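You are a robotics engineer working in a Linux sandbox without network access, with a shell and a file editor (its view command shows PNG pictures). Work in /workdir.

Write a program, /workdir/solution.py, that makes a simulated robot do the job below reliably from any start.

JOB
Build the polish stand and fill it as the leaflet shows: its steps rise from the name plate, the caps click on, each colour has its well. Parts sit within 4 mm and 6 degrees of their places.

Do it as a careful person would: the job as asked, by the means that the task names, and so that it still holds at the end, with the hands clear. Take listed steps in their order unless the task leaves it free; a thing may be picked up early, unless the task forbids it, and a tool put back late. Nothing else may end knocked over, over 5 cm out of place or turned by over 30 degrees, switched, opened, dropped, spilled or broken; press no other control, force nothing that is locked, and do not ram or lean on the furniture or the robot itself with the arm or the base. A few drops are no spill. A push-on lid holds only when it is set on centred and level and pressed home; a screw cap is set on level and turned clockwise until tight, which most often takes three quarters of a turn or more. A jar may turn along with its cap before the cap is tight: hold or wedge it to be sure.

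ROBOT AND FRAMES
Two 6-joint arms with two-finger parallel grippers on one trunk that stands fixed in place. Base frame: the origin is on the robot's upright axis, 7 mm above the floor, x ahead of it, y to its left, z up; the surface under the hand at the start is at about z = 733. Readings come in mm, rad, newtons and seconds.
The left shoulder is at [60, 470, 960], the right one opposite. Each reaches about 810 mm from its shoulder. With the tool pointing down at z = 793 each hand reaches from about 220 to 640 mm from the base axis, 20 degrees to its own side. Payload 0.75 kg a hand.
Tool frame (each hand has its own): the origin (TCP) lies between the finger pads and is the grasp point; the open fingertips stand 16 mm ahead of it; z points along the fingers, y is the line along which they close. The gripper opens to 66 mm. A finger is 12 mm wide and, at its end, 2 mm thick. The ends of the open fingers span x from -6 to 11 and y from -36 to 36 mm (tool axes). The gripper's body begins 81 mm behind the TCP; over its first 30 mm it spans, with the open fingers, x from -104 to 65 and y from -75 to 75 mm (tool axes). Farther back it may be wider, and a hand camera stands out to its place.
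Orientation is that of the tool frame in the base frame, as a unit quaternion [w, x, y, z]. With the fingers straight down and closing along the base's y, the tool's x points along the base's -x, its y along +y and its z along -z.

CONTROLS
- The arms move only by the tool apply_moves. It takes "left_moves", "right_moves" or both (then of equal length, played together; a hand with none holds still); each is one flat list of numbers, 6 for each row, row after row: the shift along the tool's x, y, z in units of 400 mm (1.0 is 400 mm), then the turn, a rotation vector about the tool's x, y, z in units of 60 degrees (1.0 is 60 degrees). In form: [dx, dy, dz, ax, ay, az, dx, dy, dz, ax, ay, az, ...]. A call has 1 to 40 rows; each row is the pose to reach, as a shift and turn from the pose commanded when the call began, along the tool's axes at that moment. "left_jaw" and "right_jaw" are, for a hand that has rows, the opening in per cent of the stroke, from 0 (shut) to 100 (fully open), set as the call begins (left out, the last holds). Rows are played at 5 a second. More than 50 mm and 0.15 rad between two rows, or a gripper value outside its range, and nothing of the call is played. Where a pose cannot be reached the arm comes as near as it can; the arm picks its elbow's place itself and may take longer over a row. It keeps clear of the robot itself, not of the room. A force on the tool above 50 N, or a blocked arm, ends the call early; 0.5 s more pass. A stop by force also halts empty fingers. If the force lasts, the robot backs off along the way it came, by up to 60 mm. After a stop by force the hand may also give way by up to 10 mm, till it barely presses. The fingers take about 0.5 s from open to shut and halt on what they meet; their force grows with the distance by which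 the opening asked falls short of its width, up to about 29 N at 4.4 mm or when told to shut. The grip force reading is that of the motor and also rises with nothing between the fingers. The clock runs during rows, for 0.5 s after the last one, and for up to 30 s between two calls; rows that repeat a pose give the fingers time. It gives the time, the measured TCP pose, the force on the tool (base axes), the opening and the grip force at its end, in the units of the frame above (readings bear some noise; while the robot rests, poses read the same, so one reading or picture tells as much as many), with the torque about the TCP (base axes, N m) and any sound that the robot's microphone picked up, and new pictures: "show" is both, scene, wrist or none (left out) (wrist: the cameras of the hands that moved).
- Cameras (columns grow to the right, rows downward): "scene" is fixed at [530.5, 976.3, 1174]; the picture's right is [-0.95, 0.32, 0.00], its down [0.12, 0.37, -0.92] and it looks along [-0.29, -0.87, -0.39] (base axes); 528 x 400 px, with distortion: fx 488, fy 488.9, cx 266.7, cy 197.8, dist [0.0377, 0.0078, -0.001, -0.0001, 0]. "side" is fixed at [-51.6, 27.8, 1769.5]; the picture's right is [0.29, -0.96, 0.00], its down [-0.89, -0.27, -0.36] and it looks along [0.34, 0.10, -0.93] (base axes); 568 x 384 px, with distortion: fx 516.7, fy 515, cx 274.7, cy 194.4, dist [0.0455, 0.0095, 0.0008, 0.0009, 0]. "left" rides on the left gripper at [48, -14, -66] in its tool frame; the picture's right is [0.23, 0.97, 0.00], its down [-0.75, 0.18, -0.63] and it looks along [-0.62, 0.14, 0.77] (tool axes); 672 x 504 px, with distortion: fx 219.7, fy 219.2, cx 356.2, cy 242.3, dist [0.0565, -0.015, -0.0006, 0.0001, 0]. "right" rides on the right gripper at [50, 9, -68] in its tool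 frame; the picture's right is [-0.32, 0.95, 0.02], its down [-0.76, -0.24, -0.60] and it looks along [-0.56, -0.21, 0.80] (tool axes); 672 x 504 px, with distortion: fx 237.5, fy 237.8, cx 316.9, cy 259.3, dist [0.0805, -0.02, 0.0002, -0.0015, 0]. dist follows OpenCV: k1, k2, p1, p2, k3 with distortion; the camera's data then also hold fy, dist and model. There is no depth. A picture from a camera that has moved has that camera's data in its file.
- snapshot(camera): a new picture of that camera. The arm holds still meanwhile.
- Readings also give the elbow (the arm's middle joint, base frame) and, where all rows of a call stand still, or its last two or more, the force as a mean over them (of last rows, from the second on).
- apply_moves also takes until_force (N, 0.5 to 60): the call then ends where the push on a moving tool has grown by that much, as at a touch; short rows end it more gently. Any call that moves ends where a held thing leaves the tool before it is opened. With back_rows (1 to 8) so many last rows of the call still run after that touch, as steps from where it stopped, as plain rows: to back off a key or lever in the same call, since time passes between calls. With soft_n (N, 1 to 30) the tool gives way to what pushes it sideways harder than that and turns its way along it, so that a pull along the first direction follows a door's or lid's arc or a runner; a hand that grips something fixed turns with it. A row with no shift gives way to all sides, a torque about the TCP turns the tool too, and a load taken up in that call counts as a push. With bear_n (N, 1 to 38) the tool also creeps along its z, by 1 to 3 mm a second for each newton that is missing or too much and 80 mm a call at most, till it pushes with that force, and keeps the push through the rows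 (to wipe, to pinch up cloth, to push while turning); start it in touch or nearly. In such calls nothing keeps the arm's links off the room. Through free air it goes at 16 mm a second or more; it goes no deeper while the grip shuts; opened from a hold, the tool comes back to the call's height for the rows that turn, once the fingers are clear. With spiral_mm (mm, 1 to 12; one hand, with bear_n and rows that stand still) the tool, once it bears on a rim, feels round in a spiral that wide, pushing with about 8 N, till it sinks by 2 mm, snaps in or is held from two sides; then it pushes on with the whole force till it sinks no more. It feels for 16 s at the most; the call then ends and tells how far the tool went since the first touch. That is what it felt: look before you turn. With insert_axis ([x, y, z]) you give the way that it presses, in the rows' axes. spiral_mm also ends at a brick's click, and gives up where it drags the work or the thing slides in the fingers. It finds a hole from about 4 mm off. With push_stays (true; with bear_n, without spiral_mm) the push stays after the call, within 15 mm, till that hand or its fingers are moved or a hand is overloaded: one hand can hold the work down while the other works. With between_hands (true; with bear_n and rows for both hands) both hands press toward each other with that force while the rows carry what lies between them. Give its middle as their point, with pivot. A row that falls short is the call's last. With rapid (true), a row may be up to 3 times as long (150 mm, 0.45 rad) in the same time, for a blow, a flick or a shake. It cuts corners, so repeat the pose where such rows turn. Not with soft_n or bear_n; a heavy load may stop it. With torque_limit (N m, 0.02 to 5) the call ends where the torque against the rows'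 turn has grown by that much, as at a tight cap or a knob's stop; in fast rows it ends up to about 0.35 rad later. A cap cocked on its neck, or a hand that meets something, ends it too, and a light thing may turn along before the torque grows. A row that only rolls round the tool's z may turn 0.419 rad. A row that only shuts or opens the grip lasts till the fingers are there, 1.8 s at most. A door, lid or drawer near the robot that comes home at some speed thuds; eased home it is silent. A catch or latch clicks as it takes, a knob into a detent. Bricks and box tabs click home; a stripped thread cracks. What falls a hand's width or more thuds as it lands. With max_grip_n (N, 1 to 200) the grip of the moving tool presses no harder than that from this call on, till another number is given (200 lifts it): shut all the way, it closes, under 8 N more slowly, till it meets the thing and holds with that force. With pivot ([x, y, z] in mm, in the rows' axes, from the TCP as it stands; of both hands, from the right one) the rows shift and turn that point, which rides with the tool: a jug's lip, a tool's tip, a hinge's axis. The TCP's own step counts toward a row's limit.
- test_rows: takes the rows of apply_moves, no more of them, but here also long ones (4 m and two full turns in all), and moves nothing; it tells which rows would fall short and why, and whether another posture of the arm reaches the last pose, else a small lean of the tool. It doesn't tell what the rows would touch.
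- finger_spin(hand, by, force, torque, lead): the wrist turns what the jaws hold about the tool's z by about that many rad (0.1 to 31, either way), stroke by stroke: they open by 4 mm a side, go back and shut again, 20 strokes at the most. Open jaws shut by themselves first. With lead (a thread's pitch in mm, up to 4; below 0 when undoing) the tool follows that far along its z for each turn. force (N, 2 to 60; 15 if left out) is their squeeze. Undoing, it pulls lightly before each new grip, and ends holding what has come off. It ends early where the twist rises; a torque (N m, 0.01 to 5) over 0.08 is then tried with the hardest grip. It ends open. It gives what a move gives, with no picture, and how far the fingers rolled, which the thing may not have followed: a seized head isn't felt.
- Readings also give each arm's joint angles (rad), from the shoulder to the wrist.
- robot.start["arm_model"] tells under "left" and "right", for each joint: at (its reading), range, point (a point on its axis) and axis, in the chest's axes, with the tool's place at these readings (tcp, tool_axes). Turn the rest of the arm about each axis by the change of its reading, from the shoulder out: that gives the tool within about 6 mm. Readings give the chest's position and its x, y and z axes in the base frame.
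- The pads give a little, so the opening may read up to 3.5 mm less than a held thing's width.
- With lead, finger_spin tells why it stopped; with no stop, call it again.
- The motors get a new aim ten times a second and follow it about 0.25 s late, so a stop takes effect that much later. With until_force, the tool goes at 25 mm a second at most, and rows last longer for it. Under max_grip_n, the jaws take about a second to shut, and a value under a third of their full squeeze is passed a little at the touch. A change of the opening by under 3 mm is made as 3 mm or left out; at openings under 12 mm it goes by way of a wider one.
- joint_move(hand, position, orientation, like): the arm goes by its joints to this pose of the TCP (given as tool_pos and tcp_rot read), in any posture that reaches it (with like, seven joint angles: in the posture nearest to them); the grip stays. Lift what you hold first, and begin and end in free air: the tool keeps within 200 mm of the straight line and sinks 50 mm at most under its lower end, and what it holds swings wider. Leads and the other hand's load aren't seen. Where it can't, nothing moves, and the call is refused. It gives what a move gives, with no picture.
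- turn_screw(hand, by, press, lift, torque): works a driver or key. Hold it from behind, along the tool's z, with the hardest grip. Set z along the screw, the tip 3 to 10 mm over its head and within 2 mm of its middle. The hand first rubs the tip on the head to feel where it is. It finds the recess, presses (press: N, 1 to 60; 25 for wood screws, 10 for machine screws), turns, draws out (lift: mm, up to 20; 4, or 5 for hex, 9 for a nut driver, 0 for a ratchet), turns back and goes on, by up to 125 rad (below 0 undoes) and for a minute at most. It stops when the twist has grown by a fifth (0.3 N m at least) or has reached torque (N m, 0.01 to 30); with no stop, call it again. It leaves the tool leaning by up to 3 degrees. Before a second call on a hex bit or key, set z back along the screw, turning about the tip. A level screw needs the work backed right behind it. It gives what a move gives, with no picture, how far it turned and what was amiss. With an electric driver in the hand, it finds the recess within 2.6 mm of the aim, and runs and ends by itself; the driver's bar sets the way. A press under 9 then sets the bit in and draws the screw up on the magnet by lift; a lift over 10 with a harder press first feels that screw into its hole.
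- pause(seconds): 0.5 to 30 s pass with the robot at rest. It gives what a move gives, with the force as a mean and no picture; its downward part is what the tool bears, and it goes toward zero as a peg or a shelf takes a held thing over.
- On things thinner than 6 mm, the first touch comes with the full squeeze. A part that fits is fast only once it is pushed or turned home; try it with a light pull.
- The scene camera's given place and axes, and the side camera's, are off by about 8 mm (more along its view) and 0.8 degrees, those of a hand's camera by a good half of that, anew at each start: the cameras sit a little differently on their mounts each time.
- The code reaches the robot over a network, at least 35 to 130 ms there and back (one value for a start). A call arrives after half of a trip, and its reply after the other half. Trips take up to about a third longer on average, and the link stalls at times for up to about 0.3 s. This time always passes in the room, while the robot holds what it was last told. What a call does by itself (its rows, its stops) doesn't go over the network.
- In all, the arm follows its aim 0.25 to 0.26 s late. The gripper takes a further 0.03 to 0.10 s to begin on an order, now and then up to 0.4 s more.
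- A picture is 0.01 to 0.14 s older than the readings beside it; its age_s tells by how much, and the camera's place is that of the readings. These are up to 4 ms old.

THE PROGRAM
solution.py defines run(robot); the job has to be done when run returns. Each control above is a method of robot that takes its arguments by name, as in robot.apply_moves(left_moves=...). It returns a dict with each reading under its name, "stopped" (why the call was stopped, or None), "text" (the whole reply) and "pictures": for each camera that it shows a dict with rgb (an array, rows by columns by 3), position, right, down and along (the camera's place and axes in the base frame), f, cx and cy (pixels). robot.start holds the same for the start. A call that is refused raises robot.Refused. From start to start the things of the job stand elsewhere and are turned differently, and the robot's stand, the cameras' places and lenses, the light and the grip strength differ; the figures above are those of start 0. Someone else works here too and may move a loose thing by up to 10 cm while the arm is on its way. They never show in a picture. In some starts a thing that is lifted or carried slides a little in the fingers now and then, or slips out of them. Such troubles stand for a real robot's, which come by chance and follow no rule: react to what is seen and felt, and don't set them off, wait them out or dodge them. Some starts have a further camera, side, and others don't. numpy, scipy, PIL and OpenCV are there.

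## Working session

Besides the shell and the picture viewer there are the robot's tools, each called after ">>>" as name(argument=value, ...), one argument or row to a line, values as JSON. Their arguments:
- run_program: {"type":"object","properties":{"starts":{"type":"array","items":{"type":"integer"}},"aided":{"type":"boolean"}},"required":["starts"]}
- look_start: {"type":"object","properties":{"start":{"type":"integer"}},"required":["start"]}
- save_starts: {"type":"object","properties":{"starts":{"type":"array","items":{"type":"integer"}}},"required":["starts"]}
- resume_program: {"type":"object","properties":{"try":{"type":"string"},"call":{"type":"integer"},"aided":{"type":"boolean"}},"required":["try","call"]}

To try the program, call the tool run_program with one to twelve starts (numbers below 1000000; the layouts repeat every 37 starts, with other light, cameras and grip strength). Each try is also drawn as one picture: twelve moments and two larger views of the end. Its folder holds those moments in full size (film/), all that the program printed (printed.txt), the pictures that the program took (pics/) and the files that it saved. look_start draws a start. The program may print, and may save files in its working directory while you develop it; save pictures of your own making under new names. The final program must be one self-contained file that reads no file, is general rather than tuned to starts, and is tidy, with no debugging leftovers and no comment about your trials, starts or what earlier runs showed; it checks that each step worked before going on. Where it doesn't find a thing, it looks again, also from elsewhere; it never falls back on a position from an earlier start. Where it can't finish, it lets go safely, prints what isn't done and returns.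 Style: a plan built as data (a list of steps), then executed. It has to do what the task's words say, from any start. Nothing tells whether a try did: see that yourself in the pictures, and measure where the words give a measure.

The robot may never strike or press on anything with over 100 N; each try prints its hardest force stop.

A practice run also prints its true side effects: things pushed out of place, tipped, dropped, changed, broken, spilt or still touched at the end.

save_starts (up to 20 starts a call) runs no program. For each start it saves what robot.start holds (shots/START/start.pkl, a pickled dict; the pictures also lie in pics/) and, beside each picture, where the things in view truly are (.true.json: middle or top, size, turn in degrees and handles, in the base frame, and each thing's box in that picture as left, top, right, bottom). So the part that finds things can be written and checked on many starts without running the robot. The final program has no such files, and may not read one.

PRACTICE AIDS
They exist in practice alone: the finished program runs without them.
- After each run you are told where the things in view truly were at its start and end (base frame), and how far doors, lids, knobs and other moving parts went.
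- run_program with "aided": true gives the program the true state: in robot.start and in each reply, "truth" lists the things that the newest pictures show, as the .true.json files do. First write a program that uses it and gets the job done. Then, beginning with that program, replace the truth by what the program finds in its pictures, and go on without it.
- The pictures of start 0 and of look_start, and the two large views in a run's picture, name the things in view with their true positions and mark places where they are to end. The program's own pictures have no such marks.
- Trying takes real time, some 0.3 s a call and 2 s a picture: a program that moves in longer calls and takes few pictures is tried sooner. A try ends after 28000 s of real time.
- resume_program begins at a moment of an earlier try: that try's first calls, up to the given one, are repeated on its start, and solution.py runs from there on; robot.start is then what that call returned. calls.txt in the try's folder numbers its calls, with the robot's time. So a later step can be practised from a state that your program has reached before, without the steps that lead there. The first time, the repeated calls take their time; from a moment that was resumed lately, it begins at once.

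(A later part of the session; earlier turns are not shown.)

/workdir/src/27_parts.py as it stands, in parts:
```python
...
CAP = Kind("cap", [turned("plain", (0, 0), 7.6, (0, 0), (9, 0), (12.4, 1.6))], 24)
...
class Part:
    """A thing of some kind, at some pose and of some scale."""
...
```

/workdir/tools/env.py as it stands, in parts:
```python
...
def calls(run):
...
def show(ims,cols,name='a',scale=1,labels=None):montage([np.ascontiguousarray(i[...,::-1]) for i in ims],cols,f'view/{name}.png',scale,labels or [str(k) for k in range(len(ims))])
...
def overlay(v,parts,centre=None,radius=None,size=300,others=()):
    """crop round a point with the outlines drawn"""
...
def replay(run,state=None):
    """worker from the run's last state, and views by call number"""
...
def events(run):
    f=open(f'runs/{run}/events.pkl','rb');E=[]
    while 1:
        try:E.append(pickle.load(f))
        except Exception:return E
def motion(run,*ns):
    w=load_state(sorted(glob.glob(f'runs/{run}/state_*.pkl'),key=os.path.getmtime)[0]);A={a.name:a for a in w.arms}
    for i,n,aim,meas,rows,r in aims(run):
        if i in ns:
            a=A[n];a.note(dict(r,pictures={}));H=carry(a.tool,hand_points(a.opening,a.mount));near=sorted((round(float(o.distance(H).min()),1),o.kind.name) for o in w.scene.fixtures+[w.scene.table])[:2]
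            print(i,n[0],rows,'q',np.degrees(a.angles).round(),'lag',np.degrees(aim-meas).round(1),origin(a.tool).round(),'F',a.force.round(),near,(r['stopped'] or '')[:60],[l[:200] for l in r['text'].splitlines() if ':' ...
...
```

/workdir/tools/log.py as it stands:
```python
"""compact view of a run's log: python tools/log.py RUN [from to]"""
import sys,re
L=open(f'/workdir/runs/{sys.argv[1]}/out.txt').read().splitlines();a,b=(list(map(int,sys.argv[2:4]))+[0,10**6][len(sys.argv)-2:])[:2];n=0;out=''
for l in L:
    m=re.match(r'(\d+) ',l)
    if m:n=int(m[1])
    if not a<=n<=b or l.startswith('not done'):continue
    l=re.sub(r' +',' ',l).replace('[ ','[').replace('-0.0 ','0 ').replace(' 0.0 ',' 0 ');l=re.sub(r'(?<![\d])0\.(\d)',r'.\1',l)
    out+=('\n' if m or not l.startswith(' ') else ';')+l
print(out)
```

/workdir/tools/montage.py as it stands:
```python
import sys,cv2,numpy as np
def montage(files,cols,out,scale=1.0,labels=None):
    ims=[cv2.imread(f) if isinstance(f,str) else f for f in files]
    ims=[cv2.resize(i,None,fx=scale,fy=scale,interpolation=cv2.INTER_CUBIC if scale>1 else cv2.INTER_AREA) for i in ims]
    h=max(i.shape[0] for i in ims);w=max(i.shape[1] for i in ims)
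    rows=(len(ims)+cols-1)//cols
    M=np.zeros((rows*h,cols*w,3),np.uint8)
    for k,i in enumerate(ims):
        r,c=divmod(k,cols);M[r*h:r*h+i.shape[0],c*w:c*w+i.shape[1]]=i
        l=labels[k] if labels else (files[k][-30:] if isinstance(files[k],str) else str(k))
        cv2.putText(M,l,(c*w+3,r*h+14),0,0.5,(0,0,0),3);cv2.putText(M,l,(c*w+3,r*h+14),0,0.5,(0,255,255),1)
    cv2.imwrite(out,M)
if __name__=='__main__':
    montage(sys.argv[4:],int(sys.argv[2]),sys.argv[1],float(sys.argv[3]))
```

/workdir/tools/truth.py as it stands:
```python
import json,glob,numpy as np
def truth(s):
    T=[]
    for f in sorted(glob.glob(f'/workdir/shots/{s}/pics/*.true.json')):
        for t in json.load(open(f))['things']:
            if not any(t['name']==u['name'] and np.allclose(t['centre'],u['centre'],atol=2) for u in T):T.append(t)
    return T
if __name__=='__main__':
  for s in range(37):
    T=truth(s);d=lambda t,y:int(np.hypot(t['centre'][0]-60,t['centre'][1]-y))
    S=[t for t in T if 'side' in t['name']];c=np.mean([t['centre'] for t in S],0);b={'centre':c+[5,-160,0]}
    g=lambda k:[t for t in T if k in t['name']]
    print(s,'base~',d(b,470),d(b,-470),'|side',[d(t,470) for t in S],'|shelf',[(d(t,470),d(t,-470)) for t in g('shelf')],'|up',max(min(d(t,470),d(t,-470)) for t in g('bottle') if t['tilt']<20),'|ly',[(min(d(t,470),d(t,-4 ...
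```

View /workdir/view/a.png

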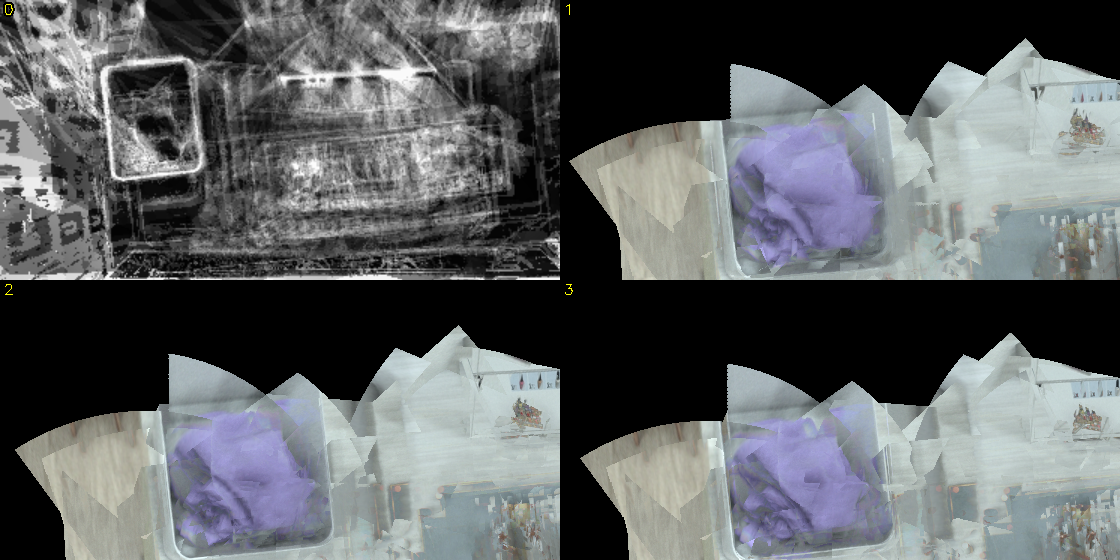

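```bash
cd /workdir && python tools/log.py 018_start7 44 150 | cut -c1-600;  python tools/log.py 018_start7 235 270 | cut -c1-700; ./py - <<'E'
from env import *
motion('018_start7',*range(119,124),*range(133,138),*range(258,267))
E
```

```text
44 STEP find the parts cpu 9; stand [.0 0 .1 0 .1 -.0] .93 576
44 STOCK 36 [0, 0, 0, 0]
44 STEP lay the parts out cpu 14
44 HOP bottle [627.4 13.8 785.8] yaw -.9 tilt .1 s 1.035 sup .74 n 461 2.5 l g[0 0 51] w16 t45>45 [589 387 751]; refit bottle [.1 -.5 .2 -.2 -.1 .1] .92 41; refit bottle [.5 -.1 .5 -.1 -.1 -.1] .89 54; closed 15.4 [-.1 -.8 -.2 -.2 -.1 -.3]; load [.6 .1 .2 0 .3 .0] .60 22; let go [1.5 .9 1.3 .2 -.5 .1] seen [1.2 .8 1.9 -.5 -.7 .2] .83 101
56 HOP bottle [677.7 90.8 762.7] yaw -9.1 tilt 76.3 s 1.035 sup .78 n 386 7.6 l g[0 0 17] w28 t44>33 [477 354 766]L | l g[0 0 17] w28 t30>60 [573 430 752]; refit bottle [.7 -.1 .3 0 0 -.2] .77 87; refit bottle [-.4 .1 -.1 0 0 -.2] .72 88; closed 27.3 [-.8 1.0 -.6 .2 .1 .4]; load [.1 .1 -2.4 .1 .8 .4] .85 51; let go [1.6 -2.1 1.3 -.4 -.4 -.0] seen [1.2 0 .5 0 .3 .1] .63 146
68 HOP bottle [505.6 375.5 766.5] yaw -52.9 tilt 90.4 s 1.035 sup .78 n 386 2.3 l g[0 0 17] w28 t30>60 [573 430 752]; refit bottle [1.7 .9 -.4 .1 -.1 .1] .65 82; refit bottle [-.3 0 -.2 .2 -.2 .1] .65 95; closed 27.3 [.3 .2 .7 .2 0 -.1]; load [2.2 .4 1.4 0 .3 -.1] .89 88; let go [3.2 .3 .9 .1 -.5 .0] seen [2.6 .5 .7 -.8 -1.0 -2.7] .77 222
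80 HOP bottle [470.6 -276.0 754.9] yaw -100.8 tilt 89.1 s 1.035 sup .72 n 331 2.0 r g[0 0 51] w16 t44>45 [507 -166 751]; refit bottle [.5 -.7 .6 .1 -.1 -.4] .77 114; refit bottle [.1 .3 .2 .5 -.1 -.2] .83 87; closed 15.8 [4.1 -.8 -.7 -.3 -.3 .1]
88 TROUBLE lay the parts out: the right arm was stopped: stopped in row 4 (right hand): the held thing left the tool; the commanded pose is now the measured one
88 STEP find the parts cpu 18; stand [.8 -1.4 -.3 0 -.1 .1] .82 28; refit shelf [.9 -.7 -.1 .1 0 -.1] .77 47; refit shelf [1.3 -.1 0 .0 0 -.4] .43 11; refit bottle [1.3 -.9 -.2 0 .0 -.0] .61 9; refit bottle [.3 -.4 -.1 0 .1 .0] .86 23; refit bottle [.3 -.5 -.1 0 .0 -.0] .90 27; refit bottle [.7 -.3 -.1 0 0 .1] .94 15; refit bottle [.3 .2 -.1 0 0 -.0] .73 31; refit bottle [.2 -.2 -.1 0 0 .1] .79 8; refit side [1.0 .1 0 0 .0 .5] .81 12; refit side [1.2 -.1 .2 0 .1 -.4] .58 26; refit cap [0 0 0 0 0 .0] .04 7; refit cap [.6 0 0 0 0 -.0] .74 4; refit cap [0 -2.0 -.4 0 0 .0] .92 10; refit cap [.5 -.
95 STOCK 5 [0, 0, 0, 0]
95 STEP lay the parts out cpu 19
95 HOP bottle [494.8 -310.2 754.2] yaw -175.7 tilt 91.2 s 1.035 sup .75 n 298 2.0 r g[0 0 17] w28 t46>45 [507 -166 751]; refit bottle [0 -.1 1.3 .9 .1 .1] .71 93; refit bottle [-.1 .3 -.6 .2 0 .2] .78 107; closed 27.3 [-1.6 -.2 -2.2 .1 -.2 .2]; load [-.6 .1 .6 .2 -.9 .8] .70 76; let go [3.9 1.1 .2 .1 -.6 -.2] seen [4.3 .5 .1 .3 -.1 .5] .76 152
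107 STEP read the chart cpu 21; chart 3 .84 [-1.0 -.3 1.3 0 0 -.0]
113 STEP fit the right side cpu 21
113 HOP side [560.7 310.3 806.8] yaw 174.5 tilt .5 s 1.035 sup .72 n 806 2.3 l g[36 0 72] w8 t30>30 [531 42 754]; refit side [.0 0 .0 0 .0 .0] .00 0; refit side [.0 0 .0 0 .0 .0] .00 0
123 TROUBLE fit the right side: the fingers did not get round the side
123 STEP find the parts cpu 21; stand [.0 0 .2 0 0 .0] .00 0; refit cap [-1.2 .9 0 .0 .1 .2] .45 61; refit cap [0 2.8 .4 0 0 -.3] .35 76
129 STOCK 3 [0, 0, 0, 0]
129 STEP fit the right side cpu 21
129 HOP side [560.7 310.3 806.8] yaw 174.5 tilt .5 s 1.035 sup .72 n 806 2.4 l g[36 0 72] w8 t30>30 [531 42 754]; refit side [.0 0 .0 0 .0 .0] .00 0; refit side [3.5 -3.7 2.3 0 .1 1.6] .26 88
133 TROUBLE fit the right side: the side is not where it was
133 STEP find the parts cpu 22
137 TROUBLE find the parts: the left arm was stopped: stopped in row 12 (left hand): the arm was blocked (hand on something outside); the commanded pose is now the measured one
137 STEP find the parts cpu 22; stand [2.9 .3 .3 0 0 -.8] .14 228; stand [-1.4 1.0 .7 -.1 .1 -1.0] .14 222; refit shelf [.5 -4.0 .1 .2 0 7.1] .10 59; refit shelf [-1.4 3.6 0 .1 0 -.9] .07 242; refit bottle [-4.7 -1.3 -.3 .2 0 -.4] .08 153; refit bottle [6.2 -1.0 .1 0 0 -.3] .16 20; refit bottle [.1 0 0 0 0 .0] .02 15; refit bottle [1.4 -1.6 .1 0 0 -.2] .16 53; refit bottle [-2.1 -.4 .2 0 -.2 -.1] .17 68; refit bottle [-.4 2.3 -.4 0 0 -.1] .11 70; refit bottle [4.7 2.5 -.1 0 0 .1] .19 30; refit bottle [2.7 3.2 .3 .1 .1 .2] .20 96; refit side [.8 0 -.6 -.5 .6 1.4] .14 330; refit side [-3.3 .5 1.

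235 STEP fit the bottom shelf cpu 31
235 HOP shelf [391.5 174.5 758.1] yaw -9.5 tilt .2 s 1.035 sup .87 n 994 1.0 l g[0 0 6] w42 t0>0 [477 153 786]; refit shelf [.2 .3 .3 0 .1 -.0] .92 209; refit shelf [-.7 .3 -.4 0 .1 -.0] .86 217; closed 42.9 [1.2 -1.7 -1.2 -.2 -.1 .0]; load [.7 0 -.5 0 .1 -.1] .82 213; stand [.2 -1.6 -.3 0 .2 .2] .73 16; load [.1 .2 .1 0 .1 -.0] .84 214; stand [-.3 -.5 0 .0 0 .0] .76 14; above [3.1 -3.0 29.1 -.6 -1.0 .2]; in 9.7 [5.3 -4.9 28.4 -1.3 -1.7 .1] [-2.5 2.6 21.3]; load [0 .1 -.3 .1 -1.1 .0] .83 213; stand [.1 -.3 0 0 0 -.1] .64 22; above [-1.7 -.2 21.1 .1 .2 -.1]; in 9.7 [-.2 .5 7.4 .1 .1 .1] [-.1 -.5 3.1]; let go [-.7 .6 -.3 .2 -.1 -.1] seen [-1.0 .9 -.2 0 0 -.2] .88 430; stand [-.6 .9 .5 -.1 -.2 
256 STEP fit the middle shelf cpu 32
256 HOP shelf [410.5 378.8 758.2] yaw -6.0 tilt 2.2 s 1.035 sup .91 n 158 1.1 l g[0 0 6] w42 t2>0 [522 148 816]; refit shelf [.5 .2 .3 .1 -.5 -.1] .91 207; refit shelf [.3 .1 .2 -.3 -.8 .0] .91 217; closed 42.9 [.3 .1 -1.4 .1 0 .3]
265 TROUBLE fit the middle shelf: the right arm was stopped: stopped in row 4 (right hand): the force on the tool passed its limit at 77 N (the readings are from after the stop); the commanded pose is now the measured one
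265 STEP find the parts cpu 32
Traceback (most recent call last):; File "solution.py", line 1899, in run; try:_run(R); ~~~~^^^; File "solution.py", line 1844, in run; if attempt(robot, step.name, step.action, worker, *[step.seat] * bool(step.seat)):; ~~~~~~~^^^^^^^^^^^^^^^^^^^^^^^^^^^^^^^^^^^^^^^^^^^^^^^^^^^^^^^^^^^^^^^^^^^^^^^; File "solution.py", line 1825, in attempt; action(*arguments); ~~~~~~^^^^^^^^^^^^; File "solution.py", line 1701, in take_stock; self.free_hands(); ~~~~~~~~~~~~~~~^^; File "solution.py", line 1638, in free_hands; poses, costs = map(np.array, zip(*self.scene.rests(part))); ^^^^^^^^^^^^
ValueError: not enough values to unpack (expected 2, got 0)
cpu 32 mem 225
119 l 19 q [-44.  68.  17.  16.  62. -21.] lag [ 27.3  -5.   15.3 -18.4  52.6   9. ] [604.  10. 885.] F [ 5. -5. -5.] [(100.5, 'base'), (125.8, 'table')]  ['left hand out of reach, approached as far as the arm can: row 6 (row 6: joint 2 at its end (1 is at the shoulder); short by 7.0 mm and 0.035 rad)', "left joints allow a turn about the tool's z of: [3.316, -2.618]"]
120 l 40 q [-50.  69.  12.  30.  53. -29.] lag [ 11.8 -14.3  23.2 -22.   15.3  11.2] [596. -46. 935.] F [-0.  3.  4.] [(161.0, 'leaflet'), (161.5, 'base')]  ['left hand out of reach, approached as far as the arm can: row 4 (row 4: joint 2 at its end (1 is at the shoulder); short by 10.0 mm and 0.035 rad)', "left joints allow a turn about the tool's z of: [3.491, -2.443]"]
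121 l 40 q [-40.  64.  25.  12.  67. -22.] lag [ 11.7  -7.8  12.1 -12.8  22.7   8.6] [604.  65. 862.] F [-3.  2. -4.] [(76.7, 'base'), (102.4, 'table')]  ["left joints allow a turn about the tool's z of: [3.316, -2.618]"]
122 l 40 q [-32.  70.  14.   4.  87. -18.] lag [15.  -6.8 19.6 -6.5 25.4  6.6] [604. 140. 848.] F [-5.  2.  2.] [(63.2, 'base'), (88.9, 'table')]  ['left hand out of reach, approached as far as the arm can: row 29 (row 29: joint 2 at its end (1 is at the shoulder); short by 3.0 mm and 0.017 rad)', "left joints allow a turn about the tool's z of: [3.316, -2.618]"]
123 l 3 q [-32.  71.  15.   4.  87. -18.] lag [14.8 -6.4 15.9 -6.1 27.6  6.2] [602. 146. 829.] F [ 8. -5. -6.] [(45.0, 'base'), (70.7, 'table')]  ["left joints allow a turn about the tool's z of: [3.316, -2.618]"]
133 l 20 q [ -27.   70.   22.   15.  109. -138.] lag [  9.1 -13.8  11.2 -17.8   9.4 305.5] [558. 275. 811.] F [ 2. -7.  4.] [(27.9, 'rack'), (50.7, 'table')]  ['left hand out of reach, approached as far as the arm can: row 3 (row 3: joint 2 at its end (1 is at the shoulder); short by 6.0 mm and 0.052 rad)', "left joints allow a turn about the tool's z of: [5.411, -0.524]"]
134 r 29 q [ 42.  51.  12. -28.  81.  37.] lag [-42.2 -67.5  91.8  30.6   9.7 -39.5] [ 604. -112. 1098.] F [-2. -3.  2.] [(234.0, 'leaflet'), (327.2, 'base')]  ['right hand out of reach, approached as far as the arm can: row 1 (row 1: the arm is stretched; short by 29.0 mm and 0.035 rad)', "right joints allow a turn about the tool's z of: [2.443, -3.665]"]
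135 l 40 q [ -28.   68.   28.   16.  103. -173.] lag [  5.3  -3.1  -5.4  -6.7  14.9 151.4] [554. 261. 800.] F [-22.   6.  -2.] [(16.5, 'base'), (20.2, 'rack')]  ['left hand out of reach, approached as far as the arm can: row 9 (row 9: joint 6 at its end (1 is at the shoulder); short by 3.0 mm and 0.122 rad)', "left joints allow a turn about the tool's z of: [6.109, 0.0]"]
136 l 40 q [ -28.   69.   26.   16.  105. -173.] lag [ 13.9 -21.1  14.2 -18.2   0.7 141.9] [554. 260. 800.] F [-23.   6.  -0.] [(16.4, 'base'), (20.4, 'rack')]  ['left hand out of reach, approached as far as the arm can: row 1 (row 1: joint 2, 6 at its end (1 is at the shoulder); short by 2.0 mm and 0.07 rad)', "left joints allow a turn about the tool's z of: [6.109, 0.0]"]
137 l 17 q [ -32.   66.   38.   32.  101. -129.] lag [ 32.7 -35.3  34.  -58.9 -21.2 228.1] [552. 285. 802.] F [ 19. -12.   2.] [(18.5, 'rack'), (41.2, 'table')] stopped in row 12 (left hand): the arm was blocked (hand on  ["left joints allow a turn about the tool's z of: [5.236, -0.698]", 'stopped in row 12 (left hand): the arm was blocked (hand on something outside); the commanded pose is now the measured one']
258 r 20 q [ 23.   9. 137.  -5.  33.  45.] lag [-23.9 -27.4 -29.8   6.6  56.6 -46.6] [ 317. -370.  796.] F [ 8.  3. -6.] [(36.9, 'table'), (81.1, 'platform')]  ["right joints allow a turn about the tool's z of: [2.269, -3.84]"]
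259 l 11 q [-15.  21. 114.   4.  49. -98.] lag [ 0.2 -0.2  0.3 -0.1 -0.5  0.2] [414. 382. 810.] F [ 2. -1.  5.] [(51.0, 'table'), (81.4, 'rack')]  ["left joints allow a turn about the tool's z of: [4.712, -1.222]"]
260 l 5 q [-15.  23. 116.   4.  44. -98.] lag [ 0.  -0.1 -0.2  0.2  0.1 -0.1] [412. 383. 789.] F [2. 0. 4.] [(30.8, 'table'), (73.3, 'rack')]  ["left joints allow a turn about the tool's z of: [4.712, -1.222]"]
261 l 4 q [-15.  25. 116.   4.  41. -98.] lag [ 0.1 -0.3  0.   0.1 -0.2  0. ] [412. 383. 777.] F [1. 0. 5.] [(18.2, 'table'), (67.9, 'rack')]  ["left joints allow a turn about the tool's z of: [4.712, -1.222]"]
262 l 4 q [-15.  26. 116.   4.  40. -98.] lag [ 0.1 -0.4  0.1  0.1 -0.2  0. ] [412. 383. 769.] F [1. 0. 4.] [(10.4, 'table'), (64.5, 'rack')]  ["left joints allow a turn about the tool's z of: [4.712, -1.222]"]
263 l 3 q [-15.  26. 116.   4.  40. -98.] lag [ 0.1 -0.4  0.1 -0.1 -0.2  0.3] [412. 383. 769.] F [-0. -0.  3.] [(10.5, 'table'), (69.6, 'rack')]  ["left joints allow a turn about the tool's z of: [4.712, -1.222]"]
264 l 6 q [-15.  21. 116.   4.  45. -98.] lag [ 0.  -1.5 -0.8  0.1  0.4 -0.4] [413. 383. 800.] F [ 1.  0. -9.] [(41.5, 'table'), (83.1, 'rack')]  ["left joints allow a turn about the tool's z of: [4.712, -1.222]"]
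265 r 17 q [ 24.  20. 133.  -8.  28.  52.] lag [-25.  -37.6 -25.1   9.8  62.2 -53.9] [ 337. -359.  758.] F [-4. -2.  7.] [(-1.6, 'table'), (97.4, 'platform')] stopped in row 4 (right hand): the force on the tool passed  ["right joints allow a turn about the tool's z of: [2.094, -4.014]", 'stopped in row 4 (right hand): the force on the tool passed its limit at 77 N (the readings are from after the stop); the commanded pose is now the measured one']
266 l 2 q [-15.  21. 116.   4.  45. -98.] lag [-0.  -1.5 -0.8  0.2  0.5 -0.5] [413. 382. 800.] F [ 2. -1.  0.] [(41.9, 'table'), (82.9, 'rack')]  ["left joints allow a turn about the tool's z of: [4.712, -1.222]"]
```

```bash
cd /workdir && grep -c "" /dev/null; ./py - <<'E'
from env import *
for s in (0,1,3,4,7,10,11,14,15,16):
    C=calls(f'018_start{s}');print(s,[(i,c[2]['text'].split('as the arm can: ')[1][:40]) for i,c in enumerate(C) if 'out of reach' in c[2].get('text','')][:4])
print([k for k in calls('018_start7')[119][2]])
motion('018_start10',288,289,380,381,*range(494,500));motion('018_start3',235,236);motion('018_start4',*range(141,146))
E
python tools/log.py 018_start4 110 220 | grep -v "STEP find" | cut -c1-900
```

```text
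0
0 [(260, 'row 25 (row 25: the arm would meet the r'), (261, 'row 16 (row 16: the arm would meet the r'), (262, 'row 1 (row 1: the arm would meet the rob'), (263, 'row 1 (row 1: the arm would meet the rob')]
1 []
3 []
4 [(244, 'row 31 (row 31: joint 2 at its end (1 is'), (249, 'row 1 (row 1: joint 2, 5 at its end (1 i'), (250, 'row 10 (row 10: joint 6 at its end (1 is'), (252, 'row 16 (row 16: joint 6 at its end (1 is')]
7 [(110, 'row 2 (row 2: joint 2 at its end (1 is a'), (111, 'row 15 (row 15: the arm would meet the o'), (112, 'row 1 (row 1: joint 2 at its end (1 is a'), (113, 'row 4 (row 4: the arm is stretched; shor')]
10 [(538, 'row 14 (row 14: the arm is stretched; sh'), (539, 'row 1 (row 1: the arm is stretched; shor'), (540, 'row 1 (row 1: the arm is stretched; shor'), (542, 'row 1 (row 1: the arm is stretched; shor')]
11 []
14 []
15 []
16 []
['stopped', 'text', 'time_s', 'left_tool_pos', 'left_tcp_rot', 'left_force', 'left_torque', 'left_opening', 'left_gripper_force', 'left_joint angles', 'left_elbow', 'left hand out of reach, approached as far as the arm can', 'right_tool_pos', 'right_tcp_rot', 'right_force', 'right_torque', 'right_opening', 'right_gripper_force', 'right_joint angles', 'right_elbow', "left joints allow a turn about the tool's z of", 'chest position', 'chest axes', 'truth', 'pictures']
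288 l 4 q [  6.  36. 101. -47.  46. -67.] lag [-0.2  0.7  0.1  0.2  0.1 -1.8] [515. 409. 773.] F [-11.  -1.  16.] [(15.5, 'table'), (188.3, 'rack')]  ["left joints allow a turn about the tool's z of: [4.189, -1.745]"]
289 l 8 q [  6.  36. 101. -48.  45. -65.] lag [-0.2  1.5  0.3  0.   0.2 -2.6] [518. 410. 772.] F [-14.  -1.  22.] [(14.1, 'table'), (189.3, 'rack')]  ["left joints allow a turn about the tool's z of: [4.189, -1.745]"]
380 l 8 q [  -0.   41.   84.  -43.   33. -106.] lag [ 0.7  3.3  1.1 -0.2  0.1 -2.2] [634. 381. 809.] F [-20.  -0.  36.] [(51.7, 'table'), (180.1, 'rack')]  ["left joints allow a turn about the tool's z of: [4.887, -1.047]"]
381 l 21 q [  -0.   44.   85.  -44.   33. -106.] lag [ 0.5  1.3  0.3 -0.2  0.2 -1.4] [622. 383. 775.] F [-11.  -2.  19.] [(18.6, 'table'), (167.3, 'rack')]  ["left joints allow a turn about the tool's z of: [4.887, -1.047]"]
494 r 4 q [40. 47. 53.  1. 60. -2.] lag [-0.   0.7  0.3 -0.1  0.2  0.1] [533. -66. 883.] F [-10.  -7.  10.] [(99.7, 'base'), (123.5, 'table')]  ["right joints allow a turn about the tool's z of: [2.967, -2.967]"]
495 r 4 q [40. 47. 53.  1. 60. -2.] lag [-0.   1.6  0.2 -0.2  0.6  0.2] [533. -66. 883.] F [-4. -3. 17.] [(99.4, 'base'), (123.2, 'table')]  ["right joints allow a turn about the tool's z of: [2.967, -2.967]"]
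496 r 4 q [40. 47. 53.  1. 60. -2.] lag [-0.1  2.4  0.2 -0.1  0.8  0. ] [532. -66. 882.] F [-14. -11.  19.] [(98.5, 'base'), (122.3, 'table')]  ["right joints allow a turn about the tool's z of: [2.967, -2.967]"]
497 r 4 q [40. 47. 53.  1. 60. -2.] lag [-0.1  3.1  0.4 -0.1  1.   0. ] [533. -66. 882.] F [-8. -6. 26.] [(98.4, 'base'), (122.2, 'table')]  ["right joints allow a turn about the tool's z of: [2.967, -2.967]"]
498 r 4 q [40. 47. 53.  2. 60. -3.] lag [-0.1  3.9  0.5 -0.1  1.1  0. ] [533. -66. 882.] F [-17. -13.  29.] [(98.3, 'base'), (122.1, 'table')]  ["right joints allow a turn about the tool's z of: [2.967, -2.967]"]
499 r 4 q [41. 47. 52.  1. 60. -3.] lag [-0.4  5.   0.6 -0.   1.4 -0. ] [532. -64. 882.] F [-9. -7. -1.] [(99.1, 'base'), (122.9, 'table')] stopped in row 3 (right hand): the force on the tool passed  ["right joints allow a turn about the tool's z of: [2.967, -2.967]", 'stopped in row 3 (right hand): the force on the tool passed its limit at 50 N (the readings are from after the stop); the commanded pose is now the measured one']
235 l 4 q [ -1.  32. 105. -23.  39. -92.] lag [-0.  -0.2 -0.1 -0.2 -0.   0.1] [496. 416. 767.] F [ 3. -0.  4.] [(8.5, 'table'), (155.6, 'rack')]  ["left joints allow a turn about the tool's z of: [4.538, -1.396]"]
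236 l 5 q [ -1.  33. 104. -24.  39. -92.] lag [-0.1  0.2 -0.2 -0.4 -0.6  0.2] [500. 416. 766.] F [-10.   0.  11.] [(7.1, 'table'), (155.5, 'rack')]  ["left joints allow a turn about the tool's z of: [4.538, -1.396]"]
141 l 10 q [-52.  47.  67.  14.  57. 118.] lag [ 0.4 -0.3 -0.8 -0.2 -0.   0.5] [443.  62. 804.] F [-0. -1.  4.] [(28.4, 'rack'), (41.9, 'base')]  ["left joints allow a turn about the tool's z of: [0.873, -5.061]"]
142 l 4 q [-52.  47.  68.  14.  56. 118.] lag [ 0.3 -0.3 -1.6 -0.3  0.   0.8] [444.  61. 797.] F [-8. 10.  4.] [(22.0, 'rack'), (37.5, 'base')]  ["left joints allow a turn about the tool's z of: [0.873, -5.061]"]
143 l 3 q [-52.  47.  68.  14.  56. 118.] lag [ 0.3 -0.3 -1.6 -0.2  0.4  0.7] [444.  60. 798.] F [ 1. -2.  3.] [(22.2, 'rack'), (42.3, 'base')]  ["left joints allow a turn about the tool's z of: [0.873, -5.061]"]
144 l 6 q [-52.  47.  67.  14.  59. 118.] lag [ 0.  -4.8 -1.  -0.1  1.3  1.3] [441.  62. 802.] F [ 18. -22. -28.] [(26.5, 'rack'), (47.1, 'base')]  ["left joints allow a turn about the tool's z of: [0.873, -5.061]"]
145 l 40 q [-52.  47.  65.  13.  62. 118.] lag [  -2.4   -8.3   10.1  -23.3  -10.  -260.5] [439.  61. 811.] F [ 7. -8.  1.] [(35.7, 'rack'), (51.5, 'base')] stopped in row 3 (left hand): the force on the tool passed i ["left joints allow a turn about the tool's z of: [0.873, -5.061]", 'stopped in row 3 (left hand): the force on the tool passed its limit at 50 N (the readings are from after the stop); the commanded pose is now the measured one']

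122 HOP side [364.9 -7.5 801.4] yaw 94.9 tilt .9 s 1.006 sup .72 n 721 1.1 r g[8 0 48] w8 t15>14 [483 -153 750]; refit side [-.5 -.7 .1 -.2 .9 .6] .75 94; refit side [-.1 -.1 -.2 -.1 .3 .2] .77 100; closed 6.8 [-.1 -.1 -2.1 -.1 .3 -.3]; load [.4 .5 -.5 .1 .7 -.0] .73 65; stand [.4 .6 -.2 .1 0 -.1] .85 78; load [-.7 -.1 0 .1 -.5 -.3] .61 65; stand [.1 -.1 .3 0 0 .0] .79 56; above [-.4 .6 13.8 0 .1 .1]; in 4.3 [-2.1 -.9 2.1 -.2 .2 -.5] [-2.2 -1.2 1.9]; let go [-2.0 -.7 -.5 -.3 .1 -.6] seen [-2.4 -1.0 -.5 -.2 -.1 -1.1] .83 188; stand [-1.8 -1.9 .4 .1 0 -.6] .80 68
137 STEP fit the left side cpu 26
137 HOP side [460.1 63.2 801.3] yaw -174.2 tilt .7 s 1.006 sup .69 n 686 2.9 l g[8 0 48] w8 t14>15 [366 -7 748] | r g[8 0 48] w8 t30>29 [465 -1 751]; refit side [-.6 -1.2 -.1 -.2 0 .2] .86 78; refit side [.2 -.6 -.1 -.1 -.1 -.0] .83 93; closed 6.5 [-2.1 -.6 -2.5 -.2 -.1 .0]
145 TROUBLE fit the left side: the left arm was stopped: stopped in row 3 (left hand): the force on the tool passed its limit at 50 N (the readings are from after the stop); the commanded pose is now the measured one
159 STOCK 5 [0, 0, 0, 0]
159 STEP fit the left side cpu 27
159 HOP side [428.9 180.9 801.1] yaw -143.2 tilt .6 s 1.006 sup .69 n 686 1.6 l g[8 0 48] w8 t31>29 [463 0 750]; refit side [-.4 -.4 0 .2 0 .1] .76 97; refit side [.1 .5 .1 .2 -.1 .1] .74 87; closed 6.8 [1.4 -.1 0 -.2 -.4 -.0]; load [1.1 -.6 -2.2 .2 1.0 .0] .75 74; stand [.7 1.0 1.0 0 .0 -.2] .80 53; load [-.4 -.5 -.4 .1 -.6 -.0] .77 75; stand [-.1 -.1 -.1 0 0 .0] .74 52; above [-.2 -1.6 13.9 -.4 -.1 -.1]; in 4.3 [2.5 -3.3 13.2 -.8 -.8 .1] [3.0 -5.8 9.5]; load [.5 -.2 -.8 -.1 .6 .2] .75 76; stand [-.2 -.1 0 0 0 .0] .74 56; above [.5 -.6 15.0 -.3 0 -.1]; in 4.3 [3.9 -3.3 13.6 -.9 -.9 .4] [-.1 .1 10.3]; load [.1 .1 -.5 0 .5 .2] .74 76; stand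 [.1 .1 .1 0 0 -.1] .73 52; above [-1.2 -1.1 12.7 -.2 .2 .1]; in 4.3 [-3.6 .4 2.2 .2 .3 .3] [-11.4 16.7 5.7]; let go [-3.0 -.1 1.8 .1 -.1 .3] seen [-3.4 1.0 .5 -.2 .4 .8] .76 199; stand [-.7 2.9 .4 -.1 0 -.0] .77 67
182 STEP fit the bottom shelf cpu 27
182 HOP shelf [326.5 -52.4 755.1] yaw 4.8 tilt .4 s 1.006 sup .77 n 1292 1.0 r g[0 0 6] w42 t0>1 [426 -77 782]; refit shelf [-.3 -1.2 .1 0 .1 -.1] .94 198; refit shelf [.2 .2 .1 0 .1 .0] .94 215; closed 41.5 [1.3 1.0 -2.6 -.1 .2 -.1]; load [.4 .4 2.0 0 .1 -.1] .88 203; stand [.5 0 -.9 0 0 .6] .75 14; load [0 -.2 .1 0 -.1 -.1] .91 205; stand [.2 1.2 -.3 0 .0 .2] .53 19; above [5.4 1.1 28.7 .6 -.5 -.6]; in 9.3 [8.8 5.8 28.3 1.4 -1.4 -.6] [-5.5 -4.8 19.5]; load [-.2 0 -.3 -.1 -1.1 .1] .90 204; stand [-.2 3.4 0 .0 0 -.2] .53 18; above [4.6 1.8 29.0 .5 -.5 -.5]; in 9.3 [9.4 6.5 28.2 1.8 -1.4 -.6] [5.8 5.5 21.4]; load [.1 0 0 -.1 -1.5 -.0] .91 205; stand [-.5 4.7 .1 0 0 -.2] .62 15; above [5.6 1.5 28.6 .6 -.6 -.1]; in 9.3 [9.7 6.5 28.0 1.8 -1.3 -.6] [-2.2 -3.1 20.2]; load [-.2 .1 -.1 -.1 -1.6 .1] .91 208; stand [.1 5.1 -.1 0 .0 .1] .60 16; above [6.4 2.4 28.6 .3 -.5 -.5]; in 9.3 [10.4 5.6 27.9
218 TROUBLE fit the bottom shelf: the shelf does not sit right
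```

```bash
cd /workdir && python tools/log.py 018_start10 440 520 | grep -v "STEP find" | cut -c1-800; python tools/log.py 018_start11 70 135 | grep -v "STEP find" | cut -c1-1000;  python tools/log.py 018_start1 455 475 | grep -v "STEP find" | cut -c1-1000; ./py - <<'E'
from env import *
w,V,C=replay('018_start10');E=events('018_start10');ims=[]
for e in E:
    if 440<e[0]<500 and e[0] in V:ims.append(overlay(V[e[0]],[],Part(CAP,e[5]).middle,25,200));print(e[0],e[2],end='; ')
p=Part(CAP,[e for e in E if e[0]<500][-1][5])
for i in V:
    if 488<=i<510:ims.append(overlay(V[i],[],p.middle,25,200))
show(ims,7)
E
```

```text
441 press right [.1 .1 -1.0] [-.7 -.5 .2 .1 .2 .2]; push 8 [-.6 .5 -1.2] [-10.6 -10.0 10.9]; push 13 [-.6 .5 -1.4] [4.0 4.5 18.3]; push 18 [-1.6 -.2 -2.0] [1.8 2.3 22.3]; push 23 [-1.4 -.1 -2.2] [-8.3 -6.8 25.9]; push 28 [-1.6 -.6 -2.3] [-11.4 -11.7 28.0]; HEARD snap; push 34 [-1.4 -.6 -2.9] [-20.7 -17.3 35.0]
449 STEP put on the left cap of the middle shelf cpu 45
449 HOP cap [621.4 378.9 747.6] yaw -46.1 tilt .2 s .982 sup .59 n 115 1.1 l g[0 0 6] w15 t15>15 [501 86 824]; refit cap [-.7 -.5 -.2 0 0 .2] .66 25; refit cap [.3 .3 -.4 -.1 0 .4] .63 30; closed 14.0 [-.9 .7 -.1 -.1 0 -.0]; load [-.1 0 .2 0 -.7 -.0] .74 10; stand [-.7 .3 -.1 -.1 -.1 -.2] .77 408; refit shelf [.1 -.3 -.3 0 0 -.1] .74 112; load [.0 .1 -.2 0 -.7 -.0] .66 10; stand [0 0 .2 0 0 .0] .77 382; refit shelf [.1 -.3 -.2 0 0 -.1] .77 111; above [.9 .3 8.6 -.1 .3 .4]; in 2.0 [.7 .4 1.4 0 -.1 .3] [1.4 -2.5 4.8]; let go [.7 .4 1.4 0 -.1 .3] seen [.3 0 1.4 -.5 .9 .0] .52 61; stand [.2 -.2 0 -.1 -.1 -.0] .75 425
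463 STEP click on the left cap of the middle shelf cpu 46; stand [1.3 1.1 -.2 .2 .1 .1] .77 432; refit shelf [-.2 0 0 -.1 0 -.1] .85 171
466 press left [.1 -.1 -1.0] [.8 .3 .6 -.1 .1 .1]; push 8 [.9 .9 -.2] [-4.0 4.4 13.1]; push 13 [.5 1.5 -.2] [-7.9 6.8 16.4]; push 18 [1.6 1.5 -.8] [1.7 .1 21.3]; push 23 [1.6 1.9 -.9] [3.1 -1.8 27.9]; push 28 [1.7 1.8 -1.0] [-4.0 5.9 29.4]; HEARD snap; push 34 [.9 1.7 -1.3] [7.1 -5.0 37.5]
474 STEP put on the right cap of the top shelf cpu 46
474 HOP cap [435.5 221.2 757.4] yaw -3.5 tilt .5 s .982 sup .71 n 100 1.9 l g[0 0 6] w15 t45>45 [532 -67 852]; refit cap [.2 .9 -.1 0 0 .3] .70 39; refit cap [-.5 -.3 -.3 0 .0 -.0] .63 38; closed 14.0 [1.6 .5 -1.4 .2 -.1 -.1]; load [0 .1 -.1 0 .1 -.0] .77 9; stand [-.3 .5 1.1 .1 .2 .1] .84 159; refit shelf [-.2 0 .1 0 0 -.0] .91 138; load [.6 .1 -.7 0 -.9 -.0] .87 9; stand [-.1 -.1 0 -.1 0 .0] .76 189; refit shelf [-.2 0 .2 0 -.1 -.0] .80 151; above [-.9 1.0 8.6 .3 .2 .2]; in 2.0 [-.3 1.0 1.7 .2 .1 -.2] [-2.6 3.1 3.1]; let go [-.3 1.0 1.7 .2 .1 -.2] seen [.5 .3 1.8 -1.3 -1.9 -.0] .78 74; stand [-.4 -.3 .2 0 .0 .0] .82 158
487 STEP click on the right cap of the top shelf cpu 47; stand [-.2 -1.5 -.8 0 -.2 .2] .71 519; refit shelf [-.2 .1 .2 .1 0 -.0] .81 150
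493 press right [.3 .2 -.9] [-.8 -.1 .8 -.1 .1 .0]; push 8 [-1.3 -.7 -1.7] [-9.5 -7.4 10.0]; push 13 [-1.3 -.5 -2.0] [-4.2 -2.8 16.7]; push 18 [-1.6 -.4 -2.9] [-13.7 -10.9 19.2]; push 23 [-1.5 -.2 -3.0] [-7.9 -5.5 26.2]; push 28 [-1.4 -.4 -3.1] [-16.7 -12.9 29.0]; HEARD snap
499 TROUBLE click on the right cap of the top shelf: the right arm was stopped: stopped in row 3 (right hand): the force on the tool passed its limit at 50 N (the readings are from after the stop); the commanded pose is now the measured one
506 STOCK 4 [0, 0, 0, 0]
506 STEP click on the right cap of the top shelf cpu 48; stand [-.3 .4 -.3 .1 .1 .2] .73 510; refit shelf [-.5 -.2 .3 0 0 -.1] .81 156
509 press right [.3 .2 -.9] [-1.0 .1 -.5 -.1 .2 .0]; push 8 [-.9 -.7 -2.6] [-4.5 -3.0 10.8]; push 13 [-.8 -.2 -2.8] [-11.0 -9.0 15.7]; push 18 [-.6 .3 -2.9] [-.2 .2 22.6]; push 23 [-.6 -.2 -3.0] [-16.5 -13.1 23.1]; push 28 [-.6 -.1 -3.1] [-5.6 -5.3 29.4]; push 34 [-.6 -.6 -3.2] [-12.7 -10.7 34.6]; push 40 [-.5 -.4 -3.3] [-12.1 -9.1 40.2]
518 TROUBLE click on the right cap of the top shelf: the cap did not click

82 STEP read the chart cpu 17; chart 3 .73 [.1 .4 .1 -.1 0 .0]
86 STEP fit the right side cpu 18
86 HOP side [444.0 230.0 799.8] yaw 179.4 tilt .3 s .985 sup .67 n 688 1.2 l g[8 0 48] w8 t15>15 [441 19 750]; refit side [.5 -.8 0 0 .1 -.1] .71 118; refit side [0 .3 .1 .1 0 -.1] .73 116; closed 6.7 [1.0 .2 -.4 0 -.2 .0]; load [.1 .1 -.1 -.1 -.4 .7] .66 82; stand [0 -.3 .4 .2 0 .2] .90 159; load [0 0 -.8 -.1 -.3 .0] .64 82; stand [.0 -.4 .6 0 0 .2] .88 139; above [-2.7 .1 11.9 .1 .5 -.0]; in 4.2 [.6 -.5 4.8 0 -.4 -.3] [5.8 -9.0 8.3]; let go [1.9 -.6 4.7 -.1 -.7 -.3] seen [-.8 1.1 4.7 .5 4.0 -.6] .57 225; stand [.1 .3 0 .0 0 -.2] .69 169
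101 TROUBLE fit the right side: the side does not sit right
106 STOCK 4 [0, 0, 0, 0]
106 STEP fit the right side cpu 19
106 HOP side [445.2 276.4 798.6] yaw 178.4 tilt .1 s .985 sup .67 n 770 1.3 l g[8 0 48] w8 t15>15 [442 19 749]; refit side [-.6 -1.9 .8 .2 .2 .9] .74 123; refit side [.2 .3 .5 0 .2 -.0] .74 118; closed 6.7 [1.1 -.5 .2 -.1 -.3 .3]; load [-1.1 -.5 2.4 .2 -4.0 -.2] .38 79; stand [.0 -1.5 1.7 -.2 0 .5] .87 122; load [.7 -.1 -2.8 0 4.1 -.0] .41 79; stand [0 -.3 -.1 0 0 .0] .87 115; above [-3.1 -10.0 24.5 -1.3 -.6 -.7]; in 4.2 [-4.0 -11.9 16.7 -1.2 -1.0 -.8] [.3 -3.2 9.4]; load [-2.0 .5 1.2 -.2 -5.0 .0] .43 80; stand [-.4 1.8 0 0 0 -.2] .87 106; above [-11.0 -12.4 19.8 -1.0 -.3 -1.3]; in 4.2 [-7.6 -12.1 7.9 -1.1 -.5 -1.2] [-1.7 -2.9 2.9]; load [-6.2 .8 -3.3 -.1 -7.1 .6] .66 77; stand [-2.4 5.3 0 0 0 -1.3] .77 120; above [-1.9 -11.5 27.4 -1.5 -1.0 -.7]; in 4.2 [-13.1 -9.3 4.9 -.1 .4 -1.4] [-14.4 13.9 3.4]; let go [-13.2 -9.1 4.9 -.1 .4 -1.3] seen [-15.2 -6.1 6.9 -.6 1.8 -1.5] .70 189; stand [-3.0 1.2 -.8 -.1 0 -1.5] .26 122; stand [-2.3 11.0 -1.6 .1 0 -1.6] .76 145
132 TROUBLE fit the right side: the side does not sit right

458 STOCK 5 [0, 0, 0, 0]
458 STEP put in the right bottle of the bottom shelf cpu 36
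458 HOP bottle [389.6 92.3 784.8] yaw 140.4 tilt .5 s 1.003 sup .81 n 384 1.0 l g[0 0 55] w16 t1>0 [465 82 788]; refit bottle [.2 .5 -.2 .2 -.4 .6] .80 62; refit bottle [.6 .1 -.1 0 -.1 .9] .78 70; closed 14.8 [0 -.2 -.5 .3 0 -.2]; load [1.5 .1 -.4 .1 1.2 .0] .76 43; stand [-1.0 -.3 -1.2 -.2 .1 .0] .48 191; refit shelf [.2 -.1 -.2 0 0 -.2] .45 83; load [.0 -.1 0 .1 -.1 -.0] .76 44; stand [0 0 .1 0 0 .0] .49 185; refit shelf [.2 -.1 -.2 0 0 -.2] .48 91; above [-1.1 .7 9.5 .1 .2 -.0]; in 2.7 [-1.5 3.2 .5 .5 .2 .1] [-6.5 7.5 3.6]; let go [-.4 2.6 .4 .1 -.1 .2] seen [-.7 2.4 .1 -.3 -.1 -.2] .77 123; stand [.1 .8 .5 .2 0 -.2] .39 195; stand [.5 1.1 .4 .4 -.3 -.2] .40 193
473 TROUBLE put in the right bottle of the bottom shelf: the bottle does not sit right
455 took; 457 load; 458 load; 463 left; 479 took; 481 load; 482 load; 487 left; 
```

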